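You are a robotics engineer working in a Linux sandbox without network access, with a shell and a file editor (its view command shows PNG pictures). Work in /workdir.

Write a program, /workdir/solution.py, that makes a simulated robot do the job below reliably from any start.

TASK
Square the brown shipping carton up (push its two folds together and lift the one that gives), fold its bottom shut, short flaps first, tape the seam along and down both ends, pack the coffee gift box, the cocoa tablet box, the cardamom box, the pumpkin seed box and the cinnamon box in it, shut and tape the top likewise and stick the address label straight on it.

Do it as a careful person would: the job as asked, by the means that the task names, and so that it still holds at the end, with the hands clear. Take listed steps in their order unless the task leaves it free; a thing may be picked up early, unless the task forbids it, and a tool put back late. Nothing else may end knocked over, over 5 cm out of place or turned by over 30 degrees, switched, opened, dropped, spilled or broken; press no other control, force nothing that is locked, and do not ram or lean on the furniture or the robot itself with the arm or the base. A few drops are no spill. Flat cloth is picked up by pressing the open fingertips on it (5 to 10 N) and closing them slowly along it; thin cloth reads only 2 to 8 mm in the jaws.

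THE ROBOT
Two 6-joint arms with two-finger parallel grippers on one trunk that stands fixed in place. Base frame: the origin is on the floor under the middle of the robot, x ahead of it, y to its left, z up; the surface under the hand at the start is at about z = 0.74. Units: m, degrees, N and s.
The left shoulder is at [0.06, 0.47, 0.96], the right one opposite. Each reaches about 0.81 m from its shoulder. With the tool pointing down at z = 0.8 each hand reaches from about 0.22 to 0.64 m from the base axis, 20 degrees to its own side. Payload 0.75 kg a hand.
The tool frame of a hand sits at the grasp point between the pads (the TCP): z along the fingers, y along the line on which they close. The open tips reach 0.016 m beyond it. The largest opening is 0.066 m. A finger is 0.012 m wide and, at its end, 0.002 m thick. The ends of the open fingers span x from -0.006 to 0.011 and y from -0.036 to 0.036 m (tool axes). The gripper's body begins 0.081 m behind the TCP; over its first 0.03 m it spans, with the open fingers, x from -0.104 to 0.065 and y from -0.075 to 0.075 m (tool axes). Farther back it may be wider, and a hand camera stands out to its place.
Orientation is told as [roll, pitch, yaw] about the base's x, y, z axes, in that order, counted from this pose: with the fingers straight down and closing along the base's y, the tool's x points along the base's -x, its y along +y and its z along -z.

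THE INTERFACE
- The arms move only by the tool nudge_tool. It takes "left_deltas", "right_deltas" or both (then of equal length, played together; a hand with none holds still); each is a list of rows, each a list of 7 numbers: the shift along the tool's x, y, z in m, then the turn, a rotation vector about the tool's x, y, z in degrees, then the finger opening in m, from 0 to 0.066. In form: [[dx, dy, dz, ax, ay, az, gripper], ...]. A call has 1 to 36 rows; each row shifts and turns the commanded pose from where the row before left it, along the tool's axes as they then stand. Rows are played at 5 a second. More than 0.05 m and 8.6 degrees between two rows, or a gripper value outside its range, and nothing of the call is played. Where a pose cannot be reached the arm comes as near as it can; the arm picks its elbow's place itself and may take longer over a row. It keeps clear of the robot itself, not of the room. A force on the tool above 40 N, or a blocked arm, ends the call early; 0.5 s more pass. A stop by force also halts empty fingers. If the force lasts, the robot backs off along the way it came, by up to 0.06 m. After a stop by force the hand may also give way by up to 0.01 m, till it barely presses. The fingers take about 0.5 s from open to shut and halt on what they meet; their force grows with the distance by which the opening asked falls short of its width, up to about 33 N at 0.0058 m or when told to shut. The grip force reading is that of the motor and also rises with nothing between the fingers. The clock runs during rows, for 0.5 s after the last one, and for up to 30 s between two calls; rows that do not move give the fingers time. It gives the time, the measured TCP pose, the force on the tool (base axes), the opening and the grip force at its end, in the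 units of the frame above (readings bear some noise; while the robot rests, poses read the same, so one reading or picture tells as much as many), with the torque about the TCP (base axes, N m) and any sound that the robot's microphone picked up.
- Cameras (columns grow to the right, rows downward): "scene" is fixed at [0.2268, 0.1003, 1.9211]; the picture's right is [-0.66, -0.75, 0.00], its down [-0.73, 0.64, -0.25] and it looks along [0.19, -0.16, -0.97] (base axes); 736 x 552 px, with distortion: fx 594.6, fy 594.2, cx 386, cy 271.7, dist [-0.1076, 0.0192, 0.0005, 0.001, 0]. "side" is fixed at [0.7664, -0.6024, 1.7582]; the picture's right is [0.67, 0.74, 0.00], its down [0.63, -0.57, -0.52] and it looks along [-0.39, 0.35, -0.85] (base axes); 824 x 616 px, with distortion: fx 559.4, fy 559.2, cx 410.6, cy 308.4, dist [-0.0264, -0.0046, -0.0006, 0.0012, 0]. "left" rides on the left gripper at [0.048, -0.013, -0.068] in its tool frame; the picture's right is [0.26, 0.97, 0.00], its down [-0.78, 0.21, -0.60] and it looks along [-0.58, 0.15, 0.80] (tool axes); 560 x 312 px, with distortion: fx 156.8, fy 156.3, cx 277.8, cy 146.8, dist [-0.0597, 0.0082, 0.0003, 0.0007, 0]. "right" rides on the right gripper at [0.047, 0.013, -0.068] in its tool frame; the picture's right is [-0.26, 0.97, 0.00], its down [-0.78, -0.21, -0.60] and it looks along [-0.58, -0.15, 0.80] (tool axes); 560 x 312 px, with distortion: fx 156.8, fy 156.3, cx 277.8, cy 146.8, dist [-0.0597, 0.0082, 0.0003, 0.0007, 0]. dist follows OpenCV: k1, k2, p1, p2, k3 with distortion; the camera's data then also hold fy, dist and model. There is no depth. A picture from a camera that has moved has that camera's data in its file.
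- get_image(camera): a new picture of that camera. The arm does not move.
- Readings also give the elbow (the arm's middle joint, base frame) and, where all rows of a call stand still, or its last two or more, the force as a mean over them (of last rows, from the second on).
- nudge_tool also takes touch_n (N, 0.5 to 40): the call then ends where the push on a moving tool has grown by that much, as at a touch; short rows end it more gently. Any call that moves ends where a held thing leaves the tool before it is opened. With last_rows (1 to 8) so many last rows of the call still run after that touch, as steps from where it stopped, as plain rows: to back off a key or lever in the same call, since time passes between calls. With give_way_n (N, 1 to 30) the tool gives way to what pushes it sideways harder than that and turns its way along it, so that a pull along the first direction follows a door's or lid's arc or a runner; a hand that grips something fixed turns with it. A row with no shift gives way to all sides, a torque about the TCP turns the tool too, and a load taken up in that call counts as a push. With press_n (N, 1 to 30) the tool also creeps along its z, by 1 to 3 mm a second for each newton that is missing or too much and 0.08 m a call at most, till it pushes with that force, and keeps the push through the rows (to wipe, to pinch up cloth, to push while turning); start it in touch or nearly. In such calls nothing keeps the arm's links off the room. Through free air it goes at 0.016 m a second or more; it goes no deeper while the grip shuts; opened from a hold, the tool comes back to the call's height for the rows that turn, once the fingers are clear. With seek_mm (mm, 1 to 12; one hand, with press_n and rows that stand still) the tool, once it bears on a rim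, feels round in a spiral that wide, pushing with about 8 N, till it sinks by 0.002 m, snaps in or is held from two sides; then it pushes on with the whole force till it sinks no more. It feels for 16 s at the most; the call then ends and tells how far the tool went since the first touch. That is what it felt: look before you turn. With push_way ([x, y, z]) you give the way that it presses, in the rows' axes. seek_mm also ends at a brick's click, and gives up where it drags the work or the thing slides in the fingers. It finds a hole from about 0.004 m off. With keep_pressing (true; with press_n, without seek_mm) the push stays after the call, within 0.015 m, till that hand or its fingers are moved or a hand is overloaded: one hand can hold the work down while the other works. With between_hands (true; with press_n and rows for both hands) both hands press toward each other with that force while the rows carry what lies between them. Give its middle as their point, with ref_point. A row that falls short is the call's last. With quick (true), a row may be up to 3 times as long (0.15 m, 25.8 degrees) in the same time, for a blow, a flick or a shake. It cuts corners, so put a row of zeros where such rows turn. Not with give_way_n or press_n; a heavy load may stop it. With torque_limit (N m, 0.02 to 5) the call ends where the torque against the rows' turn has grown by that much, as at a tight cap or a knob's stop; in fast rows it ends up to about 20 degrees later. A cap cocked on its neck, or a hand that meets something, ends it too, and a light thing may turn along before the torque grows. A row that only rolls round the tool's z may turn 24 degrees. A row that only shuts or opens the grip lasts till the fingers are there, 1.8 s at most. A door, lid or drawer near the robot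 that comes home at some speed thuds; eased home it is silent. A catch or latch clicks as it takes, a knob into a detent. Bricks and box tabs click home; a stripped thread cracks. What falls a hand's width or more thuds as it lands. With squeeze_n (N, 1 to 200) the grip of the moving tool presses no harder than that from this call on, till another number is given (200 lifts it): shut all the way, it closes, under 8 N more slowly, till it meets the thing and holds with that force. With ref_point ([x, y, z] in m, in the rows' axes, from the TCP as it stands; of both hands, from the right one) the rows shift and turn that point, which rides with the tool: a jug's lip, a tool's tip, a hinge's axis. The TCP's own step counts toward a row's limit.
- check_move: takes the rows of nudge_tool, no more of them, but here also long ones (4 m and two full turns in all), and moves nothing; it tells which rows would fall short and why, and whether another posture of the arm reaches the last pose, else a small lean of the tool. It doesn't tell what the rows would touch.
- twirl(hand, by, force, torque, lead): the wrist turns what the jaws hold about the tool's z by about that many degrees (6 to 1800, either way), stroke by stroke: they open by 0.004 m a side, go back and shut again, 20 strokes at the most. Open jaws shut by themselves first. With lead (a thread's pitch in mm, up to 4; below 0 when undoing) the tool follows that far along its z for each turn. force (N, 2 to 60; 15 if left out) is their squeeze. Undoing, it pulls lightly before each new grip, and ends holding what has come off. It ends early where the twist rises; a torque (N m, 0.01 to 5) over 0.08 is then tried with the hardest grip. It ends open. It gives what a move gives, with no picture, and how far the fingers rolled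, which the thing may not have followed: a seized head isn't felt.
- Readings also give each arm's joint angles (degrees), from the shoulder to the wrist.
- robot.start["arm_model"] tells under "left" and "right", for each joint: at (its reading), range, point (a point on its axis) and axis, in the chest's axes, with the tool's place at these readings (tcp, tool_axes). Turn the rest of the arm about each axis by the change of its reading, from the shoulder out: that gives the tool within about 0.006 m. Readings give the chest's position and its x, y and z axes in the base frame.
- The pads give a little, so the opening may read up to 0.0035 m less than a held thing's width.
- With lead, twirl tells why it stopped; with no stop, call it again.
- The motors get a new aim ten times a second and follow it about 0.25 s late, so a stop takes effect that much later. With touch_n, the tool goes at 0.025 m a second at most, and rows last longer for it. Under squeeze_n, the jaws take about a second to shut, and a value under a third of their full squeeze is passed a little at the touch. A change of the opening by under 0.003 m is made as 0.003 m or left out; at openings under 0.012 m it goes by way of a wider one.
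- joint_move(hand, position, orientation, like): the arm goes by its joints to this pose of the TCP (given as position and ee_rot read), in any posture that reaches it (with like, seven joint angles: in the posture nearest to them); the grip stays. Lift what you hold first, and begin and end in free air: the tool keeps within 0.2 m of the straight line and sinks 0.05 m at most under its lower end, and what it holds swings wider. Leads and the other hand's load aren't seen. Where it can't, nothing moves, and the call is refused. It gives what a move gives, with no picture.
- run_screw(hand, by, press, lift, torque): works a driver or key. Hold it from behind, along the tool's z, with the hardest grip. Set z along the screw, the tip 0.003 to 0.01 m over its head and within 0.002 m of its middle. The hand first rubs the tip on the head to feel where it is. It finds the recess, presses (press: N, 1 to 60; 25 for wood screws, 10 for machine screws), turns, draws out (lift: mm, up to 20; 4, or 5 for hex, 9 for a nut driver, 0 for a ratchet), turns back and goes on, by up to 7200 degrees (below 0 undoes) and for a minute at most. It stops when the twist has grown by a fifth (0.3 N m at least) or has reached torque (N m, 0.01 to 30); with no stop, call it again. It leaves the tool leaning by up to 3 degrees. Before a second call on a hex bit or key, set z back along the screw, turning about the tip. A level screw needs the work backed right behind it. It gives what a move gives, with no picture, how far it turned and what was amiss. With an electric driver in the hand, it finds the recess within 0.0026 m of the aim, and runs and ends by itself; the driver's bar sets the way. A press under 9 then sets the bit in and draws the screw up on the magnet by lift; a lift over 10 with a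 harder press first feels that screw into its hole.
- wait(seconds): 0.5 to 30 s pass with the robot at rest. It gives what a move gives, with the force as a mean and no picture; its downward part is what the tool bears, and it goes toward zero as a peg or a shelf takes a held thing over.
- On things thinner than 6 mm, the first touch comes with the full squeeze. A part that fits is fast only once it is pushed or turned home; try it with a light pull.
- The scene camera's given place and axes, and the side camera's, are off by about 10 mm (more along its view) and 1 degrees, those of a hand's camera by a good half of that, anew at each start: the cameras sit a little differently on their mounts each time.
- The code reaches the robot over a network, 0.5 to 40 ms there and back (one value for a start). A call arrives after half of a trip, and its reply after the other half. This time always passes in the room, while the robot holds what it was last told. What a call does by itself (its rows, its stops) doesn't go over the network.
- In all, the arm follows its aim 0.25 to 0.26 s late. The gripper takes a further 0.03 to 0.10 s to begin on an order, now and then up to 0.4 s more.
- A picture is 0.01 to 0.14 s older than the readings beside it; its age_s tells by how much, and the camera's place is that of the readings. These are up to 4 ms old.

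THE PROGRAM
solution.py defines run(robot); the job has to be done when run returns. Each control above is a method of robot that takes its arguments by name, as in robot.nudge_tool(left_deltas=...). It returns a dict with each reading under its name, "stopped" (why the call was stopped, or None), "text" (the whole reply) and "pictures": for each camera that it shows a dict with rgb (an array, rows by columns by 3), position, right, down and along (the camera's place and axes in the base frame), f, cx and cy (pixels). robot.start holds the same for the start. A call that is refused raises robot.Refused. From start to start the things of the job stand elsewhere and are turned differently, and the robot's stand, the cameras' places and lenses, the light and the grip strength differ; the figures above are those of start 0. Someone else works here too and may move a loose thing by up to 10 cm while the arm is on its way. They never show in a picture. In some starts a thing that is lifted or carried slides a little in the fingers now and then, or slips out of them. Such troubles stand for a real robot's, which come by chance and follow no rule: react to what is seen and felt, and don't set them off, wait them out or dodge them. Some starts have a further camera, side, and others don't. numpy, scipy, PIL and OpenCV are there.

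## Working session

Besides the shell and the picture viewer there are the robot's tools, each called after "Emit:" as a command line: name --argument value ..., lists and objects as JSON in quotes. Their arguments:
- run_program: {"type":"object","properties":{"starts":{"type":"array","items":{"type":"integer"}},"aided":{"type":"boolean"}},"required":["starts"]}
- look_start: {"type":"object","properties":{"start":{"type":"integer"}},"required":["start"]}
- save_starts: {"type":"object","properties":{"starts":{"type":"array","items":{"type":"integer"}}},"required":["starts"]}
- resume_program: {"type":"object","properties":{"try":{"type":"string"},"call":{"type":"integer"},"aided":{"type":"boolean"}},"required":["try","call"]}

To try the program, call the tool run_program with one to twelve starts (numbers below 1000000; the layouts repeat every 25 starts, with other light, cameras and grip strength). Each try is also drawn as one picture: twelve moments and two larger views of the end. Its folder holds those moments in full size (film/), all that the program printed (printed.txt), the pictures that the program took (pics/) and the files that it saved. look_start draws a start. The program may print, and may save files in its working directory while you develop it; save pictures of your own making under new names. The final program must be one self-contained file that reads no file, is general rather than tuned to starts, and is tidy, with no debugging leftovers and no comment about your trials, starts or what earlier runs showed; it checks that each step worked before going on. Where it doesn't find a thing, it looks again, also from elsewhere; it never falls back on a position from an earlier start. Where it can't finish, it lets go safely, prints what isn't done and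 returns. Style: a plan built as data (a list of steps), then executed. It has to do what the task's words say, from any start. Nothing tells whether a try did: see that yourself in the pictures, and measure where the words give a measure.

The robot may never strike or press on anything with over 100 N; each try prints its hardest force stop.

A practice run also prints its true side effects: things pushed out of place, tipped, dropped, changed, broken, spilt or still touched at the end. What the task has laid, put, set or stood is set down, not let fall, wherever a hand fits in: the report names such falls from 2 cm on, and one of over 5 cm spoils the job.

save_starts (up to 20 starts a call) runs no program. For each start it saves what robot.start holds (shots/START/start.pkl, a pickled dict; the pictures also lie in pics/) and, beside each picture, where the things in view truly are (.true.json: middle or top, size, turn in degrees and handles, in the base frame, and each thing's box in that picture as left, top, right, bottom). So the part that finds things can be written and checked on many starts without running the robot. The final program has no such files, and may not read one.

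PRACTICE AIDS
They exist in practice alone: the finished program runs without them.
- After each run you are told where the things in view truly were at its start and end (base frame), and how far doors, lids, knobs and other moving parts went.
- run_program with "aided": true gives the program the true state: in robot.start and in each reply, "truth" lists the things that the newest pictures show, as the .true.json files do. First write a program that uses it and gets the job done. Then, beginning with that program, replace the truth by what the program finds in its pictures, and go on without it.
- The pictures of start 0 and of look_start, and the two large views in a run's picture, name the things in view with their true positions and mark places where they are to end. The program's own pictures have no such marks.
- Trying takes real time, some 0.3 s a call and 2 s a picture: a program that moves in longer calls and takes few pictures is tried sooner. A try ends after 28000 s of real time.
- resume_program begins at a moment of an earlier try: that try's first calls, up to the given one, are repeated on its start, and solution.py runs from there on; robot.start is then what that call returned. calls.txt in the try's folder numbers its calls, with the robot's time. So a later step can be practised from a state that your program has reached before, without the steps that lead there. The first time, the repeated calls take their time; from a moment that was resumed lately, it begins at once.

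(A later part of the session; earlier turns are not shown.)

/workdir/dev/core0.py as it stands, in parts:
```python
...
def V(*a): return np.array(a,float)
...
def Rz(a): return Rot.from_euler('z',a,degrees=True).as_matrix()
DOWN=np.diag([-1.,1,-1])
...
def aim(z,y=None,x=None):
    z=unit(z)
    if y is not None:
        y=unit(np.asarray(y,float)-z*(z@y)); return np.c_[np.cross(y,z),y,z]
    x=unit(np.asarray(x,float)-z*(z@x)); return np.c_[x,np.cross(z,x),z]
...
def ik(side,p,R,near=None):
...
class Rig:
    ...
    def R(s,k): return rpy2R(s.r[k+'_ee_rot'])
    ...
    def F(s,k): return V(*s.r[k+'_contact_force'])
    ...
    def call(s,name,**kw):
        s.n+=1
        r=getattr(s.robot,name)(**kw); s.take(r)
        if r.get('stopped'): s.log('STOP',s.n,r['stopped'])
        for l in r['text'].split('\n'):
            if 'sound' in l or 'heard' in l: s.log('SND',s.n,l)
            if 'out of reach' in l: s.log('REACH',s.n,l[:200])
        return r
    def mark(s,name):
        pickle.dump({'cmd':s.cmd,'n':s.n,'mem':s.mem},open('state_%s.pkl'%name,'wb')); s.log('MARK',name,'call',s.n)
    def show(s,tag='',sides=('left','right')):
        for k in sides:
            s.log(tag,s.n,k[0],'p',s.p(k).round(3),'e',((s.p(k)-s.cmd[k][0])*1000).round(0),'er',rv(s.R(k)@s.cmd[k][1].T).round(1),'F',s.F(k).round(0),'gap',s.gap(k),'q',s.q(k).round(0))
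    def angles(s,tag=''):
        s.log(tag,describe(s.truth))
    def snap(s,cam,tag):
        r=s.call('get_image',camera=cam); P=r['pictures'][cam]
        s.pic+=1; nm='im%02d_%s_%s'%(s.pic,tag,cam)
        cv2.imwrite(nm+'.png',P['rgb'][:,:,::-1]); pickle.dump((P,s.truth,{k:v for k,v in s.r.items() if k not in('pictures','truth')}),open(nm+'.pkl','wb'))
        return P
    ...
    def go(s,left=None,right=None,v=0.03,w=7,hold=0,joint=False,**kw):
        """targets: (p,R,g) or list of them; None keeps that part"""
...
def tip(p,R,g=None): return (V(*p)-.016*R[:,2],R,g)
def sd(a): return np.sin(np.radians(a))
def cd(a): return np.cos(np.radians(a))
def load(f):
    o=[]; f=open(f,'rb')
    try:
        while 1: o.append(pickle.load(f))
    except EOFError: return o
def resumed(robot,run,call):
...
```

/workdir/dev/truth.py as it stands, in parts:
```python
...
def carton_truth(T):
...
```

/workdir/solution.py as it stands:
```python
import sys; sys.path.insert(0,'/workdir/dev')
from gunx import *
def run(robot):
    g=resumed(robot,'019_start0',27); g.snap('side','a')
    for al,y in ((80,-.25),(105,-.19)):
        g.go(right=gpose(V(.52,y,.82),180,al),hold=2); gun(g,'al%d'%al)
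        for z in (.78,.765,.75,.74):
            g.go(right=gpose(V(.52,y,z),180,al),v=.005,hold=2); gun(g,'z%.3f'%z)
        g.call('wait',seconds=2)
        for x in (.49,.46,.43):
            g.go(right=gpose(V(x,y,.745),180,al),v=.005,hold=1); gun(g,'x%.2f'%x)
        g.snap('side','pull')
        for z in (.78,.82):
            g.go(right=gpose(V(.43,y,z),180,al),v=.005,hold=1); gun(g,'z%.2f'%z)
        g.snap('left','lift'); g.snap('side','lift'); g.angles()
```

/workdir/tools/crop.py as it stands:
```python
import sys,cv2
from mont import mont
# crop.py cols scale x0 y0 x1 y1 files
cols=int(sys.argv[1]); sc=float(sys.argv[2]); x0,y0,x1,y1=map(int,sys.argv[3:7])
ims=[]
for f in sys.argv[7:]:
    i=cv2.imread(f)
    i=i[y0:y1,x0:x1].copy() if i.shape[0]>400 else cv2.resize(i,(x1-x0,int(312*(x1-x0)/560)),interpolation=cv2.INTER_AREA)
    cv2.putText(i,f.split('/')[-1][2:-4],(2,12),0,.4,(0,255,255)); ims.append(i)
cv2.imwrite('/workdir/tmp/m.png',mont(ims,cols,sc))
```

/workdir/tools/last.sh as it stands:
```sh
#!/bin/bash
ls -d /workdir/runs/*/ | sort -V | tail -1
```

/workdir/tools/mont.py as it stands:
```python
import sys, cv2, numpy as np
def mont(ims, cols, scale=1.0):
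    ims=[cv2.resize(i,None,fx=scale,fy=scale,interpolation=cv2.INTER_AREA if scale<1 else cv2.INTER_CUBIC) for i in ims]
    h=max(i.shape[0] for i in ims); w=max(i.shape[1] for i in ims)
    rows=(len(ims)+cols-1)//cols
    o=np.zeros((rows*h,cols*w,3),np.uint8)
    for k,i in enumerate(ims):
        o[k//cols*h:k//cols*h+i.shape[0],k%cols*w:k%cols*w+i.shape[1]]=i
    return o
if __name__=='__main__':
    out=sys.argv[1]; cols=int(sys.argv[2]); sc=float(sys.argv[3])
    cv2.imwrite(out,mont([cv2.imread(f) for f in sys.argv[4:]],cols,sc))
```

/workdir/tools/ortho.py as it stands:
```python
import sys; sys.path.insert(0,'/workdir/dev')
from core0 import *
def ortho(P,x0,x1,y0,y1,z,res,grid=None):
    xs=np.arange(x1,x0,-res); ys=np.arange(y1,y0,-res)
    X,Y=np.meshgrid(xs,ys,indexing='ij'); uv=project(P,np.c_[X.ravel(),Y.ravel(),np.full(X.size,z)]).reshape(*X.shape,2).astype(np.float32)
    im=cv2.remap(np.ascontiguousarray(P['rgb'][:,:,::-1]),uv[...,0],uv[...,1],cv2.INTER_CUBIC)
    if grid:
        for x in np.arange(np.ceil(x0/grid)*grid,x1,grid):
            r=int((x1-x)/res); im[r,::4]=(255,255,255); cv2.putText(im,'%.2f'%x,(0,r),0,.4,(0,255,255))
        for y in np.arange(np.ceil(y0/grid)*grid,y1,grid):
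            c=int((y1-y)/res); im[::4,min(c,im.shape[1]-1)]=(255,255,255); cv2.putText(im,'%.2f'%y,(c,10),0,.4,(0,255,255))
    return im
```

View /workdir/tmp/m.png

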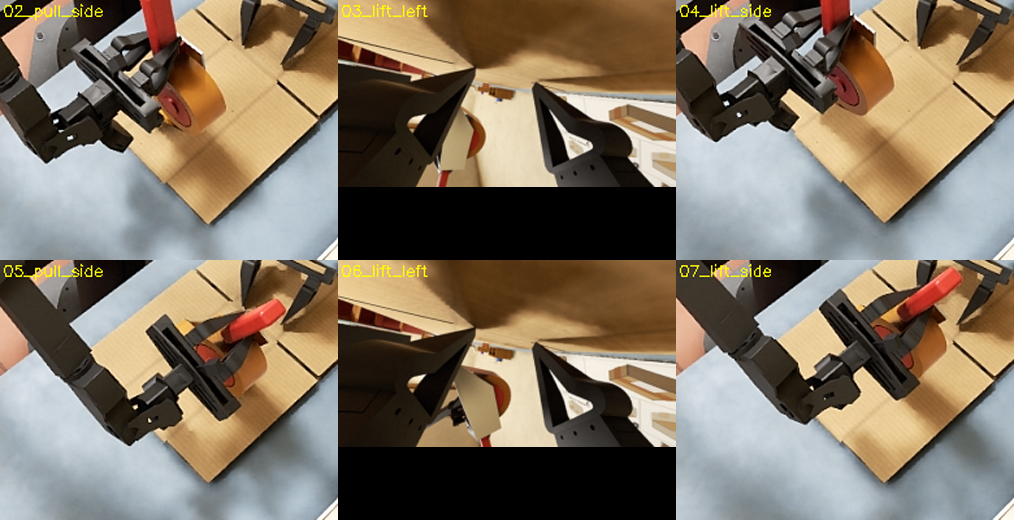

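```bash
cd /workdir; cat runs/012_start8/solution.py; cut -c1-200 runs/012_start8/log.txt | grep -v ' l p\| r p' | head -40
```

```text
import sys; sys.path.insert(0,'/workdir/dev')
from core0 import *
def run(robot):
    g=Rig(robot)
    g.go(right=(V(.35,-.45,1.0),DOWN),left=(V(.3,.45,1.0),DOWN)); g.snap('scene','a')
    C=carton_truth(g.truth); c=C['t'].copy(); c[2]=0; M=Rz(np.degrees(np.arctan2(C['R'][1,0],C['R'][0,0])))
    RL=M@aim([0,-sd(15),-cd(15)],x=[0,1,0]); RR=lambda l:M@aim([0,sd(l),-cd(l)],x=[0,-1,0]); op=.04
    L=lambda d,z,x=0:tip(c+M@V(x,.12+d,z),RL,op); R=lambda d,z,x=0:tip(c+M@V(x,-.29-d,z),RR(0),op)
    g.go(left=L(.02,.80),right=R(.015,.80),joint=True)
    g.go(left=L(.02,.76),right=R(.015,.76)); g.go(left=L(.02,.738),right=R(.015,.738),hold=1,v=.004)
    g.go(left=L(-.014,.737,-.012),right=R(-.022,.742,-.005),v=.004,hold=3); g.angles('push'); g.show()
    for z in (.012,.024,.036,.048):
        g.go(right=R(-.022-z*.4,.742+z,-.005),v=.004,hold=2); g.angles('  z %.3f F %.0f'%(g.p('right')[2],g.F('right')[1]))
    if carton_truth(g.truth)['th']<4: return
    g.go(left=L(0,.737,-.004),right=R(-.02,.80),v=.004); g.angles('relax')
    def arc(a,r,l=0,dz=0): return tip(c+M@V(0,-.12-.17*cd(a)+r,.745+.17*sd(a)+dz),RR(l),op)
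    for a,r,l,dz in((25,.012,0,0),(45,.005,0,-.003),(70,0,10,-.008),(90,-.003,20,-.012)):
        g.go(right=arc(a,r,l,dz),v=.005,hold=1); g.angles('  a%d F %.0f %.0f'%(a,g.F('left')[1],g.F('right')[1]))
    g.snap('side','90'); g.snap('scene','90'); g.show(); g.mark('sq')
    g.go(right=[arc(a,-.003,20,-.012) for a in(80,70,60,50,40)],v=.01); g.angles('back')
    g.call('wait',seconds=10); g.angles('10s')
    for top in (100,110):
        g.go(right=[arc(a,-.003,20,-.012) for a in range(50,top+1,10)],v=.01,hold=2); g.angles('to%d'%top)
        g.go(right=[arc(a,-.003,20,-.012) for a in range(top-10,49,-10)],v=.01,hold=3); g.angles('back')
    g.snap('side','e');g.snap('scene','e')
push th=2.0 c=[ 0.465 -0.024  0.747] top=[ 1.    0.01 -0.  ] long=[-0.01  1.   -0.  ] 
  z 0.761 F -21 th=3.0 c=[ 0.465 -0.024  0.748] top=[ 1.    0.01 -0.  ] long=[-0.01  1.    0.  ] 
  z 0.765 F -21 th=4.3 c=[ 0.464 -0.024  0.75 ] top=[ 1.  0. -0.] long=[-0.  1.  0.] 
  z 0.771 F -21 th=6.2 c=[ 0.464 -0.024  0.753] top=[ 1.  0. -0.] long=[-0.  1. -0.] 
  z 0.783 F -24 th=10.2 c=[ 0.465 -0.023  0.759] top=[ 1.    0.01 -0.  ] long=[-0.01  1.   -0.  ] 
relax th=15.4 c=[ 0.466 -0.021  0.767] top=[1. 0. 0.] long=[-0.  1. -0.] 
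  a25 F 8 -6 th=20.9 c=[ 0.466 -0.019  0.774] top=[ 1. -0.  0.] long=[0. 1. 0.] bb=0 fb=0 lb=0 rb=-0 lt=0
  a45 F 9 -8 th=40.9 c=[ 0.468 -0.004  0.799] top=[ 1.    0.01 -0.  ] long=[-0.01  1.    0.  ] bb=0 fb=0 lb=0 rb=-0 ft=0 lt=0
  a70 F 9 -15 th=63.7 c=[0.47  0.023 0.821] top=[ 1.    0.01 -0.  ] long=[-0.01  1.   -0.01] bb=0 fb=0 lb=0 rb=-0 ft=0 lt=0
STOP 15 stopped in row 12 (right hand): the force on the tool passed its limit at 40 N (the readings are from after the stop); the commanded pose is now the measured one
  a90 F 0 -0 th=62.5 c=[0.488 0.04  0.823] top=[1.   0.05 0.  ] long=[-0.05  1.   -0.03] bb=0 fb=0 lb=0 rb=-0 ft=0 lt=0
MARK sq call 17
back th=17.4 c=[ 0.473 -0.004  0.769] top=[ 1.   -0.04 -0.  ] long=[0.04 1.   0.  ] 
10s th=17.4 c=[ 0.473 -0.004  0.769] top=[ 1.   -0.04 -0.  ] long=[0.04 1.   0.  ] 
to100 th=17.4 c=[ 0.473 -0.004  0.769] top=[ 1.   -0.04 -0.  ] long=[0.04 1.   0.  ] 
back th=17.4 c=[ 0.473 -0.004  0.769] top=[ 1.   -0.04 -0.  ] long=[0.04 1.   0.  ] 
to110 th=17.4 c=[ 0.473 -0.004  0.769] top=[ 1.   -0.04  0.  ] long=[0.04 1.   0.  ] 
back th=17.4 c=[ 0.473 -0.004  0.769] top=[ 1.   -0.04  0.  ] long=[0.04 1.   0.  ] 
```

```bash
cd /workdir; cat > dev/sqx.py <<'E'
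from core0 import *
def frame(g):
    C=carton_truth(g.truth); c=C['t'].copy(); c[2]=0; return c,Rz(np.degrees(np.arctan2(C['R'][1,0],C['R'][0,0])))
def pop(g):
    c,M=frame(g)
    RL=M@aim([0,-sd(15),-cd(15)],x=[0,1,0]); RR=lambda l:M@aim([0,sd(l),-cd(l)],x=[0,-1,0]); op=.04
    L=lambda d,z,x=0:tip(c+M@V(x,.12+d,z),RL,op); R=lambda d,z,x=0:tip(c+M@V(x,-.29-d,z),RR(0),op)
    g.go(left=L(.02,.80),right=R(.015,.82),joint=True)
    g.go(left=L(.02,.76),right=R(.012,.76)); g.go(left=L(.02,.738),right=R(.012,.738),hold=1,v=.004)
    g.go(left=L(-.014,.737,-.012),right=R(-.022,.742,-.005),v=.004,hold=3); g.angles('push'); g.show()
    for z in (.012,.024,.036,.048):
        g.go(right=R(-.022-z*.4,.742+z,-.005),v=.004,hold=2); g.angles('  z %.3f F %.0f'%(g.p('right')[2],g.F('right')[1]))
    if carton_truth(g.truth)['th']<4: return False
    g.go(left=L(0,.737,-.004),right=R(-.02,.80),v=.004); g.angles('relax')
    def arc(a,r,l=0,dz=0): return tip(c+M@V(0,-.12-.17*cd(a)+r,.745+.17*sd(a)+dz),RR(l),op)
    for a,r,l,dz in((25,.012,0,0),(45,.005,0,-.003),(55,0,10,-.008)):
        g.go(right=arc(a,r,l,dz),v=.005,hold=1); g.angles('  a%d F %.0f %.0f'%(a,g.F('left')[1],g.F('right')[1]))
    g.mark('pop'); return True
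E
cat > solution.py <<'E'
import sys; sys.path.insert(0,'/workdir/dev')
from sqx import *
def run(robot):
    g=Rig(robot)
    g.go(right=(V(.35,-.45,1.0),DOWN),left=(V(.3,.45,1.0),DOWN)); g.snap('scene','a')
    if not pop(g): return
    g.snap('side','pop')
    c,M=frame(g); RR=lambda l:M@aim([0,sd(l),-cd(l)],x=[0,-1,0]); op=.04
    p=g.cmd['left'][0]
    g.go(left=(p+V(0,.02,.01),None),v=.005); g.angles('left off')
    RL=M@aim([sd(45),-.25,-cd(45)],x=[0,0,-1])
    g.go(left=(p+V(0,.05,.17),None)); g.go(left=tip(c+M@V(-.18,.02,.88),RL,0),joint=True)
    g.go(left=tip(c+M@V(-.17,.0,.77),RL)); g.angles('front'); g.go(left=[tip(c+M@V(-.115,0,.765),RL),tip(c+M@V(-.115,0,.735),RL)],v=.005,hold=1); g.angles('hold'); g.show()
    g.mark('hold'); g.snap('side','hold')
    def arc(a,r,l=0,dz=0): return tip(c+M@V(0,-.12-.17*cd(a)+r,.745+.17*sd(a)+dz),RR(l),op)
    for top in (70,90,100,110,120,130):
        g.go(right=[arc(a,-.003,25+max(0,a-90)*.8,-.018) for a in range(60,top+1,10)],v=.012,hold=2); g.angles('to%d'%top)
        if top==110: g.snap('side','e')
        g.go(right=[arc(a,-.003,25+max(0,a-90)*.8,-.018) for a in range(top-10,49,-10)],v=.012,hold=3); g.angles('back')
    g.call('wait',seconds=20); g.angles('20s')
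    g.snap('side','e')
E
```

```text
(no output)
```

Emit:
run_program --starts '[0]' --aided true

```text
start 0: the program ran to its end; ended at 100 s after 36 calls; force stops 2, the hardest at 41 N; side effects: enc carton right bottom is still touched; enc carton left is still touched; picture: runs/022_start0/film.png
truly, at the start (base frame, m): coffee gift box middle [0.403, 0.417, 0.76], turned -174.0 degrees; brown shipping carton inside top [0.425, -0.035, 0.828], turned -90.0 degrees; cocoa tablet box middle [0.345, 0.258, 0.758], turned -48.0 degrees; cardamom box middle [0.481, 0.371, 0.755], turned 174.0 degrees; pumpkin seed box middle [0.378, -0.599, 0.756], turned -132.0 degrees; cinnamon box middle [0.569, -0.592, 0.754], turned 11.0 degrees; address label middle [0.58, 0.21, 0.815], turned -90.0 degrees; brown shipping carton back bottom flap middle [0.376, -0.205, 0.752], turned to 0.0 degrees (shut 90.0, open 0.0); brown shipping carton left bottom flap middle [0.38, 0.0, 0.749], turned to 0.0 degrees (shut 90.0, open 0.0); brown shipping carton right bottom flap middle [0.38, -0.24, 0.745], turned to -0.0 degrees (shut 90.0, open 0.0); brown shipping carton back wall middle [0.47, -0.205, 0.752], turned to 178.0 degrees (shut 90.0, open 0.0); brown shipping carton right wall middle [0.47, -0.24, 0.745], turned to 2.0 degrees (shut 90.0, open 0.0); brown shipping carton front bottom flap middle [0.376, -0.035, 0.742], turned to 0.0 degrees (shut 90.0, open 0.0); brown shipping carton left wall middle [0.47, 0.0, 0.749], turned to 2.0 degrees (shut 90.0, open 0.0); brown shipping carton back top flap middle [0.564, -0.205, 0.752], turned to 0.0 degrees (shut 90.0, open 0.0); brown shipping carton right top flap middle [0.56, -0.24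, 0.745], turned to -0.0 degrees (shut 90.0, open 0.0)
truly, at the end (base frame, m): coffee gift box middle [0.403, 0.417, 0.76], turned -174.0 degrees; brown shipping carton inside top [0.434, -0.078, 0.837], turned -33.0 degrees; cocoa tablet box middle [0.345, 0.258, 0.758], turned -48.0 degrees; cardamom box middle [0.481, 0.371, 0.755], turned 174.0 degrees; pumpkin seed box middle [0.378, -0.599, 0.756], turned -132.0 degrees; cinnamon box middle [0.569, -0.592, 0.754], turned 11.0 degrees; address label middle [0.58, 0.21, 0.815], turned -90.0 degrees; brown shipping carton left bottom flap middle [0.304, -0.046, 0.828], turned to 7.2 degrees (shut 90.0, open 0.0); brown shipping carton right bottom flap middle [0.496, -0.172, 0.843], turned to 10.6 degrees (shut 90.0, open 0.0); brown shipping carton right wall middle [0.552, -0.102, 0.844], turned to 97.2 degrees (shut 90.0, open 0.0); brown shipping carton left wall middle [0.349, 0.032, 0.827], turned to 97.2 degrees (shut 90.0, open 0.0); brown shipping carton front bottom flap middle [0.412, -0.123, 0.751], turned to 0.7 degrees (shut 90.0, open 0.0); brown shipping carton right top flap middle [0.601, -0.027, 0.844], turned to 0.3 degrees (shut 90.0, open 0.0); brown shipping carton back bottom flap middle [0.384, -0.104, 0.922], turned to -1.2 degrees (shut 90.0, open 0.0); brown shipping carton back wall middle [0.436, -0.026, 0.921], turned to 82.8 degrees (shut 90.0, open 0.0); brown shipping carton left top flap middle [0.398, 0.107, 0.827], turned to -0.1 degrees (shut 90.0, open 0.0)
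truly, parts that move: brown shipping carton back bottom flap turns from 90 (shut) to 0 (open) degrees: 0 at the start, -1.3 to 0 on the way, -1.2 at the end; brown shipping carton left bottom flap turns from 90 (shut) to 0 (open) degrees: 0 at the start, 0 to 7.5 on the way, 7.2 at the end; brown shipping carton right bottom flap turns from 90 (shut) to 0 (open) degrees: -0 at the start, -0 to 10.6 on the way, 10.6 at the end; brown shipping carton back wall turns from 90 (shut) to 0 (open) degrees: 178 at the start, 75.9 to 178 on the way, 82.8 at the end; brown shipping carton right wall turns from 90 (shut) to 0 (open) degrees: 2 at the start, 2 to 104.1 on the way, 97.2 at the end; brown shipping carton front bottom flap turns from 90 (shut) to 0 (open) degrees: 0 at the start, 0 to 2.6 on the way, 0.7 at the end; brown shipping carton left wall turns from 90 (shut) to 0 (open) degrees: 2 at the start, 2 to 104.2 on the way, 97.2 at the end; brown shipping carton back top flap turns from 90 (shut) to 0 (open) degrees: 0 at the start, 0 to 0 on the way, 0 at the end
```

```bash
cd /workdir; d=$(tools/last.sh); cut -c1-170 $d/log.txt; python3 tools/crop.py 4 1 300 130 640 480 $d/im0[2-7]*.png
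```

```text
push th=2.0 c=[ 0.47  -0.116  0.747] top=[ 1.   -0.04  0.  ] long=[0.04 1.   0.  ] 
 6 l p [0.475 0.096 0.76 ] e [17. 21.  7.] er [ 0.9 -0.8  0.6] F [-10.  25.  11.] gap 0.0399 q [ 38.  50.  71.  14.  50. -59.]
 6 r p [ 0.467 -0.325  0.758] e [  2. -22.  -0.] er [-1.   0.5 -0.1] F [-10. -21.   3.] gap 0.0399 q [ 20.  36. 100.  -1.  46. -69.]
  z 0.760 F -22 th=2.4 c=[ 0.468 -0.116  0.748] top=[ 1.   -0.04  0.01] long=[0.04 1.   0.  ] 
  z 0.765 F -22 th=4.0 c=[ 0.467 -0.115  0.75 ] top=[ 1.   -0.04 -0.01] long=[ 0.04  1.   -0.  ] 
  z 0.777 F -23 th=8.4 c=[ 0.468 -0.115  0.756] top=[ 1.   -0.04 -0.01] long=[0.04 1.   0.  ] 
  z 0.790 F -26 th=12.9 c=[ 0.469 -0.113  0.763] top=[ 1.   -0.04 -0.  ] long=[0.04 1.   0.  ] 
relax th=17.3 c=[ 0.47  -0.112  0.769] top=[ 1.   -0.03 -0.  ] long=[0.03 1.   0.  ] 
  a25 F 6 -11 th=22.7 c=[ 0.469 -0.109  0.777] top=[ 1.   -0.04  0.  ] long=[0.04 1.   0.  ] lb=0 rb=0 bt=0 lt=-0 rt=0
  a45 F 7 -8 th=41.7 c=[ 0.471 -0.095  0.8  ] top=[ 1.   -0.03  0.  ] long=[0.03 1.   0.  ] fb=0 lb=0 rb=0 bt=0 lt=-0 rt=0
  a55 F 6 -0 th=52.4 c=[ 0.472 -0.084  0.811] top=[ 1.   -0.03  0.  ] long=[0.03 1.   0.  ] fb=0 lb=0 rb=0 bt=0 lt=-0 rt=0
MARK pop call 14
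left off th=50.4 c=[ 0.466 -0.078  0.811] top=[ 1.  0. -0.] long=[-0.    1.   -0.01] fb=0 lb=0 rb=0 bt=0 ft=0 lt=-0 rt=0
STOP 19 stopped in row 3 (left hand): the force on the tool passed its limit at 41 N (the readings are from after the stop); the commanded pose is now the measured one
front th=90.6 c=[ 0.378 -0.137  0.875] top=[0.77 0.64 0.  ] long=[-0.57  0.68  0.47] bb=0 lb=0 rb=0 bt=0 ft=0 lt=-0 rt=0
hold th=94.4 c=[ 0.409 -0.146  0.838] top=[0.86 0.51 0.  ] long=[-0.51  0.86  0.08] bb=0 fb=1 lb=1 rb=0 ft=0 lt=-0 rt=0
 20 l p [ 0.35  -0.023  0.763] e [ 3.  2. 17.] er [-1.1 -0.6  1.3] F [-9. 18.  4.] gap 0.0 q [ 71.  48.  89. -78.  36. 116.]
 20 r p [ 0.484 -0.272  0.906] e [ 14. -17.  14.] er [-0.2 -2.4 -1. ] F [ 6. -5.  9.] gap 0.0392 q [ 22.  22.  90.   9.  62. -72.]
MARK hold call 20
to70 th=104.1 c=[ 0.419 -0.15   0.842] top=[ 0.84  0.54 -0.01] long=[-0.54  0.84  0.05] bb=0 lb=1 rb=0 bt=0 lt=-0 rt=0
back th=91.6 c=[ 0.408 -0.151  0.83 ] top=[0.87 0.49 0.  ] long=[-0.49  0.87  0.01] fb=1 lb=2 rb=0 ft=0 lt=-0 rt=0
STOP 24 stopped in row 12 (right hand): the arm was blocked (hand on something outside); the commanded pose is now the measured one
to90 th=85.5 c=[ 0.429 -0.132  0.845] top=[ 0.77  0.63 -0.02] long=[-0.63  0.77 -0.13] fb=1 lb=1 rb=0 ft=1 lt=-0 rt=0
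STOP 25 stopped in row 9 (right hand): the force on the tool passed its limit at 40 N (the readings are from after the stop); the commanded pose is now the measured one
back th=89.6 c=[ 0.423 -0.133  0.838] top=[ 0.81  0.59 -0.01] long=[-0.59  0.81 -0.07] fb=1 lb=1 rb=0 ft=1 lt=-0 rt=0
STOP 26 stopped in row 13 (right hand): the arm was blocked (hand on something outside); the commanded pose is now the measured one
to100 th=88.5 c=[ 0.429 -0.124  0.842] top=[0.79 0.61 0.  ] long=[-0.61  0.79 -0.12] fb=1 lb=1 rb=0 ft=1 lt=-0 rt=0
STOP 27 stopped in row 10 (right hand): the arm was blocked (hand on something outside); the commanded pose is now the measured one
back th=91.0 c=[ 0.432 -0.12   0.844] top=[ 0.79  0.62 -0.01] long=[-0.61  0.78 -0.13] bb=0 fb=1 lb=2 rb=0 lt=-0 rt=0
STOP 28 stopped in row 15 (right hand): the arm was blocked (hand on something outside); the commanded pose is now the measured one
to110 th=94.5 c=[ 0.432 -0.118  0.842] top=[ 0.78  0.62 -0.03] long=[-0.62  0.78 -0.11] bb=-0 fb=1 lb=3 rb=0 lt=-0 rt=0
STOP 30 stopped in row 10 (right hand): the arm was blocked (hand on something outside); the commanded pose is now the measured one
back th=93.9 c=[ 0.437 -0.106  0.845] top=[ 0.75  0.66 -0.02] long=[-0.66  0.74 -0.14] bb=-0 fb=1 lb=5 rb=0 lt=-0 rt=0
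STOP 31 stopped in row 19 (right hand): the arm was blocked (hand on something outside); the commanded pose is now the measured one
to120 th=99.0 c=[ 0.449 -0.091  0.842] top=[0.71 0.7  0.04] long=[-0.7   0.71 -0.12] bb=-1 fb=1 lb=6 rb=0 lt=-0 rt=0
STOP 32 stopped in row 11 (right hand): the arm was blocked (hand on something outside); the commanded pose is now the measured one
back th=98.8 c=[ 0.454 -0.072  0.842] top=[0.63 0.78 0.05] long=[-0.77  0.63 -0.12] bb=-1 fb=3 lb=4 rb=0 lt=-0 rt=0
STOP 33 stopped in row 25 (right hand): the arm was blocked (hand on something outside); the commanded pose is now the measured one
to130 th=100.6 c=[ 0.451 -0.061  0.834] top=[ 0.65  0.76 -0.02] long=[-0.76  0.64 -0.06] bb=-1 fb=0 lb=8 rb=10 lt=-0 rt=0
STOP 34 stopped in row 11 (right hand): the arm was blocked (hand on something outside); the commanded pose is now the measured one
back th=97.8 c=[ 0.45  -0.035  0.835] top=[0.54 0.84 0.01] long=[-0.84  0.54 -0.07] bb=-1 fb=1 lb=7 rb=11 lt=-0 rt=0
20s th=97.2 c=[ 0.45  -0.035  0.835] top=[ 0.55  0.83 -0.  ] long=[-0.83  0.55 -0.07] bb=-1 fb=1 lb=7 rb=11 lt=-0 rt=0
```

View /workdir/tmp/m.png

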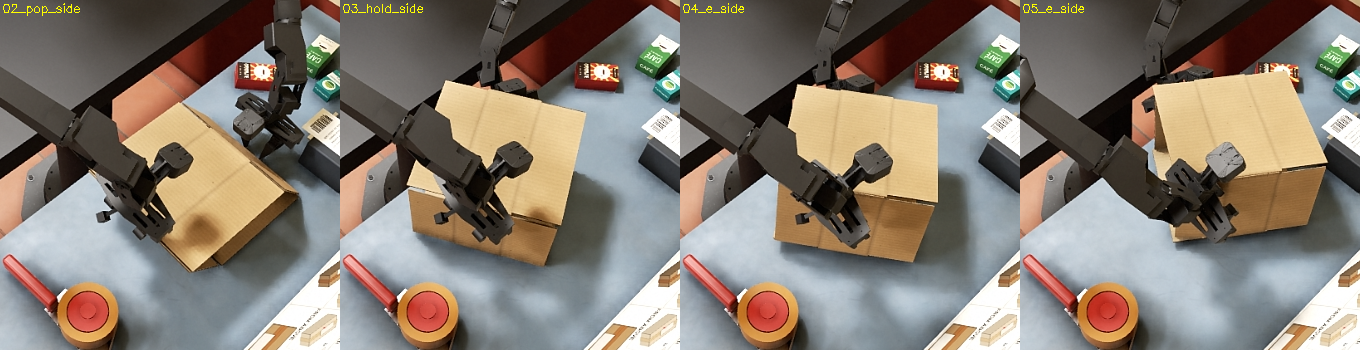

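```bash
cd /workdir; cat > solution.py <<'E'
import sys; sys.path.insert(0,'/workdir/dev')
from sqx import *
def run(robot):
    g=resumed(robot,'022_start0',14); g.snap('side','a')
    c,M=frame(g); RR=lambda l:M@aim([0,sd(l),-cd(l)],x=[0,-1,0]); op=.04
    RL=lambda l:M@aim([0,-sd(l),-cd(l)],x=[0,1,0])
    g.go(left=[tip(c+M@V(-.04*u,.122,.741),RL(15+35*u)) for u in np.linspace(.2,1,5)],v=.005,hold=1); g.angles('lean'); g.show('',['left'])
    def arc(a,r,l=0,dz=0): return tip(c+M@V(0,-.12-.17*cd(a)+r,.745+.17*sd(a)+dz),RR(l),op)
    A=lambda a:arc(a,-.003,15+max(0,a-70)*.8,-.018)
    for top in (70,80,90,95):
        g.go(right=[A(a) for a in range(60,top+1,5)],v=.008,hold=2); g.angles('to%d'%top)
        g.go(right=[A(a) for a in range(top-5,49,-5)],v=.012,hold=3); g.angles('back')
    g.call('wait',seconds=20); g.angles('20s')
    g.snap('side','e')
E
```

```text
(no output)
```

Emit:
resume_program --try "022_start0" --call 14 --aided true

```text
start 0: the program ran to its end; ended at 81 s after 12 calls; force stops 0; side effects: enc carton left is still touched; enc carton right is still touched; picture: runs/023_start0/film.png
truly, at the start (base frame, m): coffee gift box middle [0.403, 0.417, 0.76], turned -174.0 degrees; brown shipping carton inside top [0.425, -0.035, 0.828], turned -90.0 degrees; cocoa tablet box middle [0.345, 0.258, 0.758], turned -48.0 degrees; cardamom box middle [0.481, 0.371, 0.755], turned 174.0 degrees; pumpkin seed box middle [0.378, -0.599, 0.756], turned -132.0 degrees; cinnamon box middle [0.569, -0.592, 0.754], turned 11.0 degrees; address label middle [0.58, 0.21, 0.815], turned -90.0 degrees; brown shipping carton back bottom flap middle [0.376, -0.205, 0.752], turned to 0.0 degrees (shut 90.0, open 0.0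); brown shipping carton left bottom flap middle [0.38, 0.0, 0.749], turned to 0.0 degrees (shut 90.0, open 0.0); brown shipping carton right bottom flap middle [0.38, -0.24, 0.745], turned to -0.0 degrees (shut 90.0, open 0.0); brown shipping carton back wall middle [0.47, -0.205, 0.752], turned to 178.0 degrees (shut 90.0, open 0.0); brown shipping carton right wall middle [0.47, -0.24, 0.745], turned to 2.0 degrees (shut 90.0, open 0.0); brown shipping carton front bottom flap middle [0.376, -0.035, 0.742], turned to 0.0 degrees (shut 90.0, open 0.0); brown shipping carton left wall middle [0.47, 0.0, 0.749], turned to 2.0 degrees (shut 90.0, open 0.0); brown shipping carton back top flap middle [0.564, -0.205, 0.752], turned to 0.0 degrees (shut 90.0, open 0.0); brown shipping carton right top flap middle [0.56, -0.24, 0.745], turned to -0.0 degrees (shut 90.0, open 0.0)
truly, at the end (base frame, m): brown shipping carton middle [0.438, -0.035, 0.76], turned -92.0 degrees; coffee gift box middle [0.403, 0.417, 0.76], turned -174.0 degrees; brown shipping carton inside top [0.394, -0.02, 0.846], turned -92.0 degrees; cocoa tablet box middle [0.345, 0.258, 0.758], turned -48.0 degrees; cardamom box middle [0.481, 0.371, 0.755], turned 174.0 degrees; pumpkin seed box middle [0.378, -0.599, 0.756], turned -132.0 degrees; cinnamon box middle [0.569, -0.592, 0.754], turned 11.0 degrees; address label middle [0.58, 0.21, 0.815], turned -90.0 degrees; brown shipping carton right wall middle [0.431, -0.204, 0.849], turned to 46.1 degrees (shut 90.0, open 0.0); brown shipping carton left wall middle [0.441, 0.036, 0.814], turned to 46.1 degrees (shut 90.0, open 0.0); brown shipping carton right top flap middle [0.521, -0.207, 0.849], turned to 0.2 degrees (shut 90.0, open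 0.0); brown shipping carton left bottom flap middle [0.351, 0.04, 0.814], turned to 0.0 degrees (shut 90.0, open 0.0); brown shipping carton left top flap middle [0.531, 0.033, 0.814], turned to -0.1 degrees (shut 90.0, open 0.0); brown shipping carton right bottom flap middle [0.341, -0.2, 0.849], turned to 0.1 degrees (shut 90.0, open 0.0); brown shipping carton back wall middle [0.434, -0.132, 0.903], turned to 133.9 degrees (shut 90.0, open 0.0); brown shipping carton back top flap middle [0.528, -0.136, 0.903], turned to 0.1 degrees (shut 90.0, open 0.0)
truly, parts that move: brown shipping carton back bottom flap turns from 90 (shut) to 0 (open) degrees: 0 at the start, 0 to 0 on the way, 0 at the end; brown shipping carton left bottom flap turns from 90 (shut) to 0 (open) degrees: 0 at the start, 0 to 0 on the way, 0 at the end; brown shipping carton right bottom flap turns from 90 (shut) to 0 (open) degrees: -0 at the start, -0 to 0.2 on the way, 0.1 at the end; brown shipping carton back wall turns from 90 (shut) to 0 (open) degrees: 178 at the start, 98.4 to 178 on the way, 133.9 at the end; brown shipping carton right wall turns from 90 (shut) to 0 (open) degrees: 2 at the start, 2 to 52.4 on the way, 46.1 at the end; brown shipping carton front bottom flap turns from 90 (shut) to 0 (open) degrees: 0 at the start, 0 to 0.9 on the way, 0.8 at the end; brown shipping carton left wall turns from 90 (shut) to 0 (open) degrees: 2 at the start, 2 to 81.6 on the way, 46.1 at the end; brown shipping carton back top flap turns from 90 (shut) to 0 (open) degrees: 0 at the start, 0 to 0.1 on the way, 0.1 at the end
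```

```bash
cd /workdir; d=$(tools/last.sh); cut -c1-130 $d/log.txt
```

```text
lean th=54.7 c=[ 0.456 -0.083  0.815] top=[1.   0.07 0.  ] long=[-0.07  1.    0.03] bb=0 lb=0 rb=0 bt=0 ft=0 lt=-0 rt=0
 16 l p [0.448 0.106 0.761] e [11.  3. 10.] er [-0.4 -0.8  1.7] F [4. 4. 6.] gap 0.0395 q [  29.   46.   97.   82.   43. -129.]
to70 th=70.7 c=[ 0.455 -0.063  0.827] top=[ 1.    0.07 -0.  ] long=[-0.07  1.    0.03] bb=0 lb=0 rb=0 bt=0 ft=0 lt=-0 rt=0
back th=50.9 c=[ 0.454 -0.087  0.812] top=[ 1.    0.06 -0.  ] long=[-0.06  1.    0.03] bb=0 lb=0 rb=0 bt=0 ft=0 lt=-0 rt=0
to80 th=81.6 c=[ 0.454 -0.048  0.832] top=[1.   0.07 0.  ] long=[-0.07  1.    0.04] bb=0 lb=0 rb=0 bt=0 ft=0 lt=-0 rt=0
back th=50.8 c=[ 0.454 -0.087  0.812] top=[ 1.    0.06 -0.  ] long=[-0.06  1.    0.03] bb=0 lb=0 rb=0 bt=0 ft=0 lt=-0 rt=0
to90 th=59.9 c=[ 0.433 -0.039  0.875] top=[ 1.   -0.03  0.07] long=[ 0.05  0.94 -0.34] fb=1 lb=0 rb=0 bt=0 ft=0 lt=-0 rt=0
back th=51.3 c=[ 0.433 -0.083  0.815] top=[ 1.   -0.07  0.  ] long=[ 0.07  1.   -0.03] fb=1 lb=0 rb=0 bt=0 ft=0 lt=-0 rt=0
to95 th=44.2 c=[ 0.436 -0.042  0.886] top=[ 1.   -0.05 -0.  ] long=[ 0.04  0.86 -0.51] fb=1 lb=0 rb=0 bt=0 ft=0 lt=-0 rt=0
back th=46.0 c=[ 0.436 -0.083  0.833] top=[ 1.   -0.04 -0.  ] long=[ 0.04  0.99 -0.16] fb=1 lb=0 rb=0 bt=0 ft=0 lt=-0 rt=0
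20s th=46.1 c=[ 0.436 -0.084  0.831] top=[ 1.   -0.04 -0.  ] long=[ 0.04  0.99 -0.15] fb=1 lb=0 rb=0 bt=0 ft=0 lt=-0 rt=0
```

```bash
cd /workdir; python3 - <<'E'
import sys; sys.path.insert(0,'tools')
from ortho import *
from mont import mont
ims=[]
for s in range(25):
    S=pickle.load(open('shots/%d/start.pkl'%s,'rb'))
    a=ortho(S['pictures']['side'],.15,.9,-.72,.72,.745,.0042); 
    for x in(.3,.5,.7): a[int((.9-x)/.0042),::4]=255
    for y in(-.4,-.2,0,.2,.4): a[::4,int((.72-y)/.0042)]=255
    cv2.putText(a,str(s),(3,16),0,.6,(0,255,255),2); ims.append(a)
cv2.imwrite('tmp/m.png',mont(ims,5))
E
```

```text
(no output)
```

View /workdir/tmp/m.png

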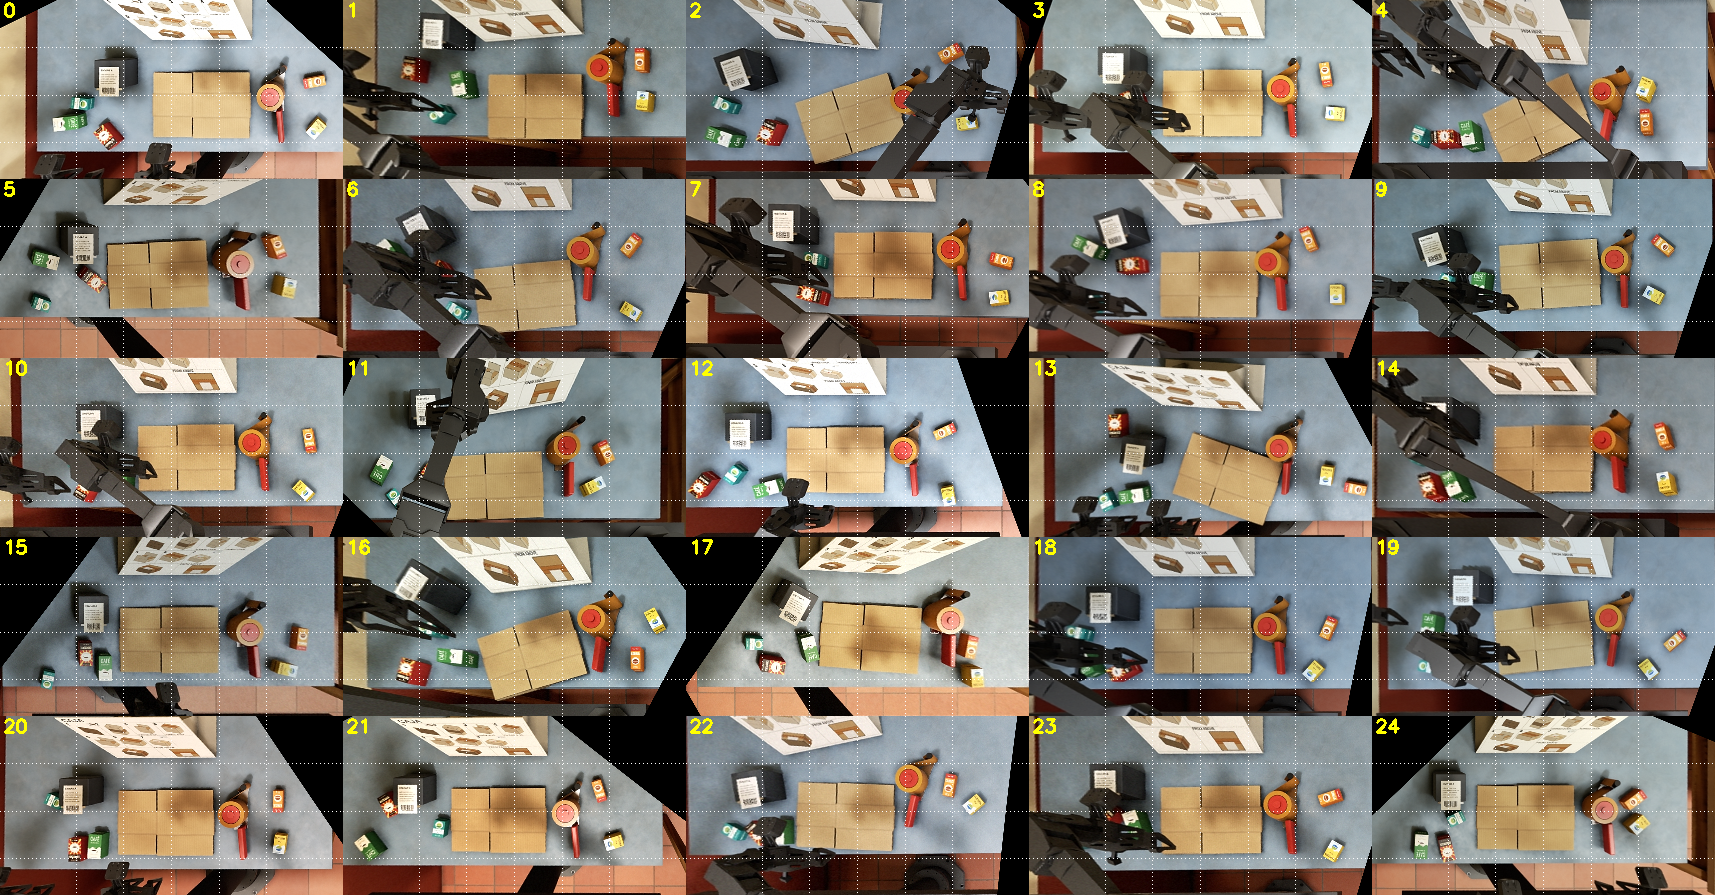

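```bash
cd /workdir; cat > solution.py <<'E'
import sys; sys.path.insert(0,'/workdir/dev')
from sqx import *
def probe(g,k,p,R,d,tag,n=30):
    g.go(**{k:(p,R)},joint=True)
    rows=g.rows(k,[(p+d*i,R,.066) for i in range(1,n+1)])
    r=g.robot.check_move(**{k+'_deltas':rows})
    t=[l for l in r['text'].split('\n') if not l.startswith(('left_','right_','chest','time'))]
    print(tag,p,d,' | '.join(t)[:330])
def run(robot):
    g=Rig(robot)
    g.go(right=(V(.35,-.45,1.0),DOWN),left=(V(.3,.45,1.0),DOWN))
    probe(g,'right',V(.10,-.1,1.0),Rz(75)@DOWN,V(0,0,-.01),'plate z')
    probe(g,'right',V(.35,-.2,1.0),DOWN,V(0,0,-.01),'x',3)
    probe(g,'right',V(.40,-.1,.80),aim([1,0,0],x=[0,0,-1]) if 0 else aim([1,0,-.1],x=[0,0,-1]),V(-.005,0,0),'horizontal back') if 0 else None
    g.go(right=(V(.46,-.1,.95),aim([1,0,0],x=[0,0,-1])),joint=True)
    probe(g,'right',V(.46,-.1,.83),aim([1,0,0],x=[0,0,-1]),V(-.005,0,0),'horizontal back')
    g.go(right=(V(.46,-.1,.98),None))
    probe(g,'right',V(.33,-.1,.98),aim([1,0,0],x=[0,0,-1]),V(0,0,-.005),'horizontal down')
    probe(g,'right',V(.42,-.45,1.05),aim([1,0,-.3],x=[0,0,-1]),V(-.005,0,0),'fold')
    probe(g,'right',V(.55,-.45,.95),aim([1,0,-1],x=[0,0,-1]),V(-.005,0,-.005),'q5 thru 0')
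    probe(g,'right',V(.25,-.05,1.05),Rz(75)@DOWN,V(-.01,0,0),'pole')
E
python3 -c "
import sys; sys.path.insert(0,'dev')
from core0 import *
for p,R in [(V(.42,-.45,1.05),aim([1,0,-.3],x=[0,0,-1])),(V(.55,-.45,.95),aim([1,0,-1],x=[0,0,-1])),(V(.46,-.1,.83),aim([1,0,0],x=[0,0,-1]))]: print(ik('right',p,R))
"; sed -i "/'fold')/d" solution.py
```

```text
[  6.7602 -29.0624 147.7456  28.8768 -13.5015 -26.252 ]
[  3.2818   6.8369 115.2845 -10.2659  13.1286  12.3249]
[ 61.571   53.0026  98.0871  64.6443 -76.6941 -25.9042]
```

Emit:
run_program --starts '[0]' --aided true

```text
start 0: the program ran to its end; ended at 38 s after 16 calls; force stops 0; side effects: none; picture: runs/024_start0/film.png
truly, at the start (base frame, m): coffee gift box middle [0.403, 0.417, 0.76], turned -174.0 degrees; brown shipping carton inside top [0.425, -0.035, 0.828], turned -90.0 degrees; cocoa tablet box middle [0.345, 0.258, 0.758], turned -48.0 degrees; cardamom box middle [0.481, 0.371, 0.755], turned 174.0 degrees; pumpkin seed box middle [0.378, -0.599, 0.756], turned -132.0 degrees; cinnamon box middle [0.569, -0.592, 0.754], turned 11.0 degrees; address label middle [0.58, 0.21, 0.815], turned -90.0 degrees; brown shipping carton back bottom flap middle [0.376, -0.205, 0.752], turned to 0.0 degrees (shut 90.0, open 0.0); brown shipping carton left bottom flap middle [0.38, 0.0, 0.749], turned to 0.0 degrees (shut 90.0, open 0.0); brown shipping carton right bottom flap middle [0.38, -0.24, 0.745], turned to -0.0 degrees (shut 90.0, open 0.0); brown shipping carton back wall middle [0.47, -0.205, 0.752], turned to 178.0 degrees (shut 90.0, open 0.0); brown shipping carton right wall middle [0.47, -0.24, 0.745], turned to 2.0 degrees (shut 90.0, open 0.0); brown shipping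 carton front bottom flap middle [0.376, -0.035, 0.742], turned to 0.0 degrees (shut 90.0, open 0.0); brown shipping carton left wall middle [0.47, 0.0, 0.749], turned to 2.0 degrees (shut 90.0, open 0.0); brown shipping carton back top flap middle [0.564, -0.205, 0.752], turned to 0.0 degrees (shut 90.0, open 0.0); brown shipping carton right top flap middle [0.56, -0.24, 0.745], turned to -0.0 degrees (shut 90.0, open 0.0)
truly, at the end (base frame, m): coffee gift box middle [0.403, 0.417, 0.76], turned -174.0 degrees; brown shipping carton inside top [0.425, -0.035, 0.828], turned -90.0 degrees; cocoa tablet box middle [0.345, 0.258, 0.758], turned -48.0 degrees; cardamom box middle [0.481, 0.371, 0.755], turned 174.0 degrees; pumpkin seed box middle [0.378, -0.599, 0.756], turned -132.0 degrees; cinnamon box middle [0.569, -0.592, 0.754], turned 11.0 degrees; address label middle [0.58, 0.21, 0.815], turned -90.0 degrees; brown shipping carton left bottom flap middle [0.38, 0.0, 0.749], turned to 0.0 degrees (shut 90.0, open 0.0); brown shipping carton front bottom flap middle [0.376, -0.035, 0.742], turned to 0.0 degrees (shut 90.0, open 0.0); brown shipping carton back bottom flap middle [0.376, -0.205, 0.752], turned to 0.0 degrees (shut 90.0, open 0.0); brown shipping carton left wall middle [0.47, 0.0, 0.749], turned to 2.0 degrees (shut 90.0, open 0.0); brown shipping carton right bottom flap middle [0.38, -0.24, 0.745], turned to -0.0 degrees (shut 90.0, open 0.0); brown shipping carton back wall middle [0.47, -0.205, 0.752], turned to 178.0 degrees (shut 90.0, open 0.0); brown shipping carton right wall middle [0.47, -0.24, 0.745], turned to 2.0 degrees (shut 90.0, open 0.0); brown shipping carton left top flap middle [0.56, 0.0, 0.749], turned to 0.0 degrees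 (shut 90.0, open 0.0); brown shipping carton front top flap middle [0.564, -0.035, 0.742], turned to 0.0 degrees (shut 90.0, open 0.0)
truly, parts that move: brown shipping carton back bottom flap turns from 90 (shut) to 0 (open) degrees: 0 at the start, 0 to 0 on the way, 0 at the end; brown shipping carton left bottom flap turns from 90 (shut) to 0 (open) degrees: 0 at the start, 0 to 0 on the way, 0 at the end; brown shipping carton right bottom flap turns from 90 (shut) to 0 (open) degrees: -0 at the start, -0 to -0 on the way, -0 at the end; brown shipping carton back wall turns from 90 (shut) to 0 (open) degrees: 178 at the start, 178 to 178 on the way, 178 at the end; brown shipping carton right wall turns from 90 (shut) to 0 (open) degrees: 2 at the start, 2 to 2 on the way, 2 at the end; brown shipping carton front bottom flap turns from 90 (shut) to 0 (open) degrees: 0 at the start, 0 to 0 on the way, 0 at the end; brown shipping carton left wall turns from 90 (shut) to 0 (open) degrees: 2 at the start, 2 to 2 on the way, 2 at the end; brown shipping carton back top flap turns from 90 (shut) to 0 (open) degrees: 0 at the start, 0 to 0 on the way, 0 at the end
plate z [ 0.1 -0.1  1. ] [ 0.    0.   -0.01] right hand would fall short: row 16, 17, 18, 19, 20, 21, 22, 23, 24, 25, 26, 27, 28, 29, 30 (row 16: the arm would meet the robot's body; short by 0.008 m and 0.0 degrees; no clear posture reaches the last pose from here)
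x [ 0.35 -0.2   1.  ] [ 0.    0.   -0.01] every row is in reach
horizontal back [ 0.46 -0.1   0.83] [-0.005  0.     0.   ] right hand would fall short: row 14, 15, 16, 17, 18, 19, 20, 21, 22, 23, 24, 25, 26, 27, 28, 29, 30 (row 14: the arm would meet the robot's body; short by 0.005 m and 0.0 degrees; no clear posture reaches the last pose from here; it does with the tool turned by [0.0, 11.0, -10.0] degrees about the base axes)
horizontal down [ 0.33 -0.1   0.98] [ 0.     0.    -0.005] right hand would fall short: row 23, 24, 25, 26, 27, 28, 29, 30 (row 23: the arm would meet the robot's body; short by 0.004 m and 0.0 degrees; no clear posture reaches the last pose from here; it does with the tool turned by [0.0, 11.0, -10.0] degrees about the base axes)
q5 thru 0 [ 0.55 -0.45  0.95] [-0.005  0.    -0.005] right hand would fall short: row 30 (row 30: joint 6 at its end (1 is at the shoulder); short by 0.008 m and 1.0 degrees; another posture of the arm reaches the last pose)
pole [ 0.25 -0.05  1.05] [-0.01  0.    0.  ] every row is in reach
```

```bash
cd /workdir; d=$(tools/last.sh); cut -c1-200 $d/log.txt
```

```text
(no output)
```

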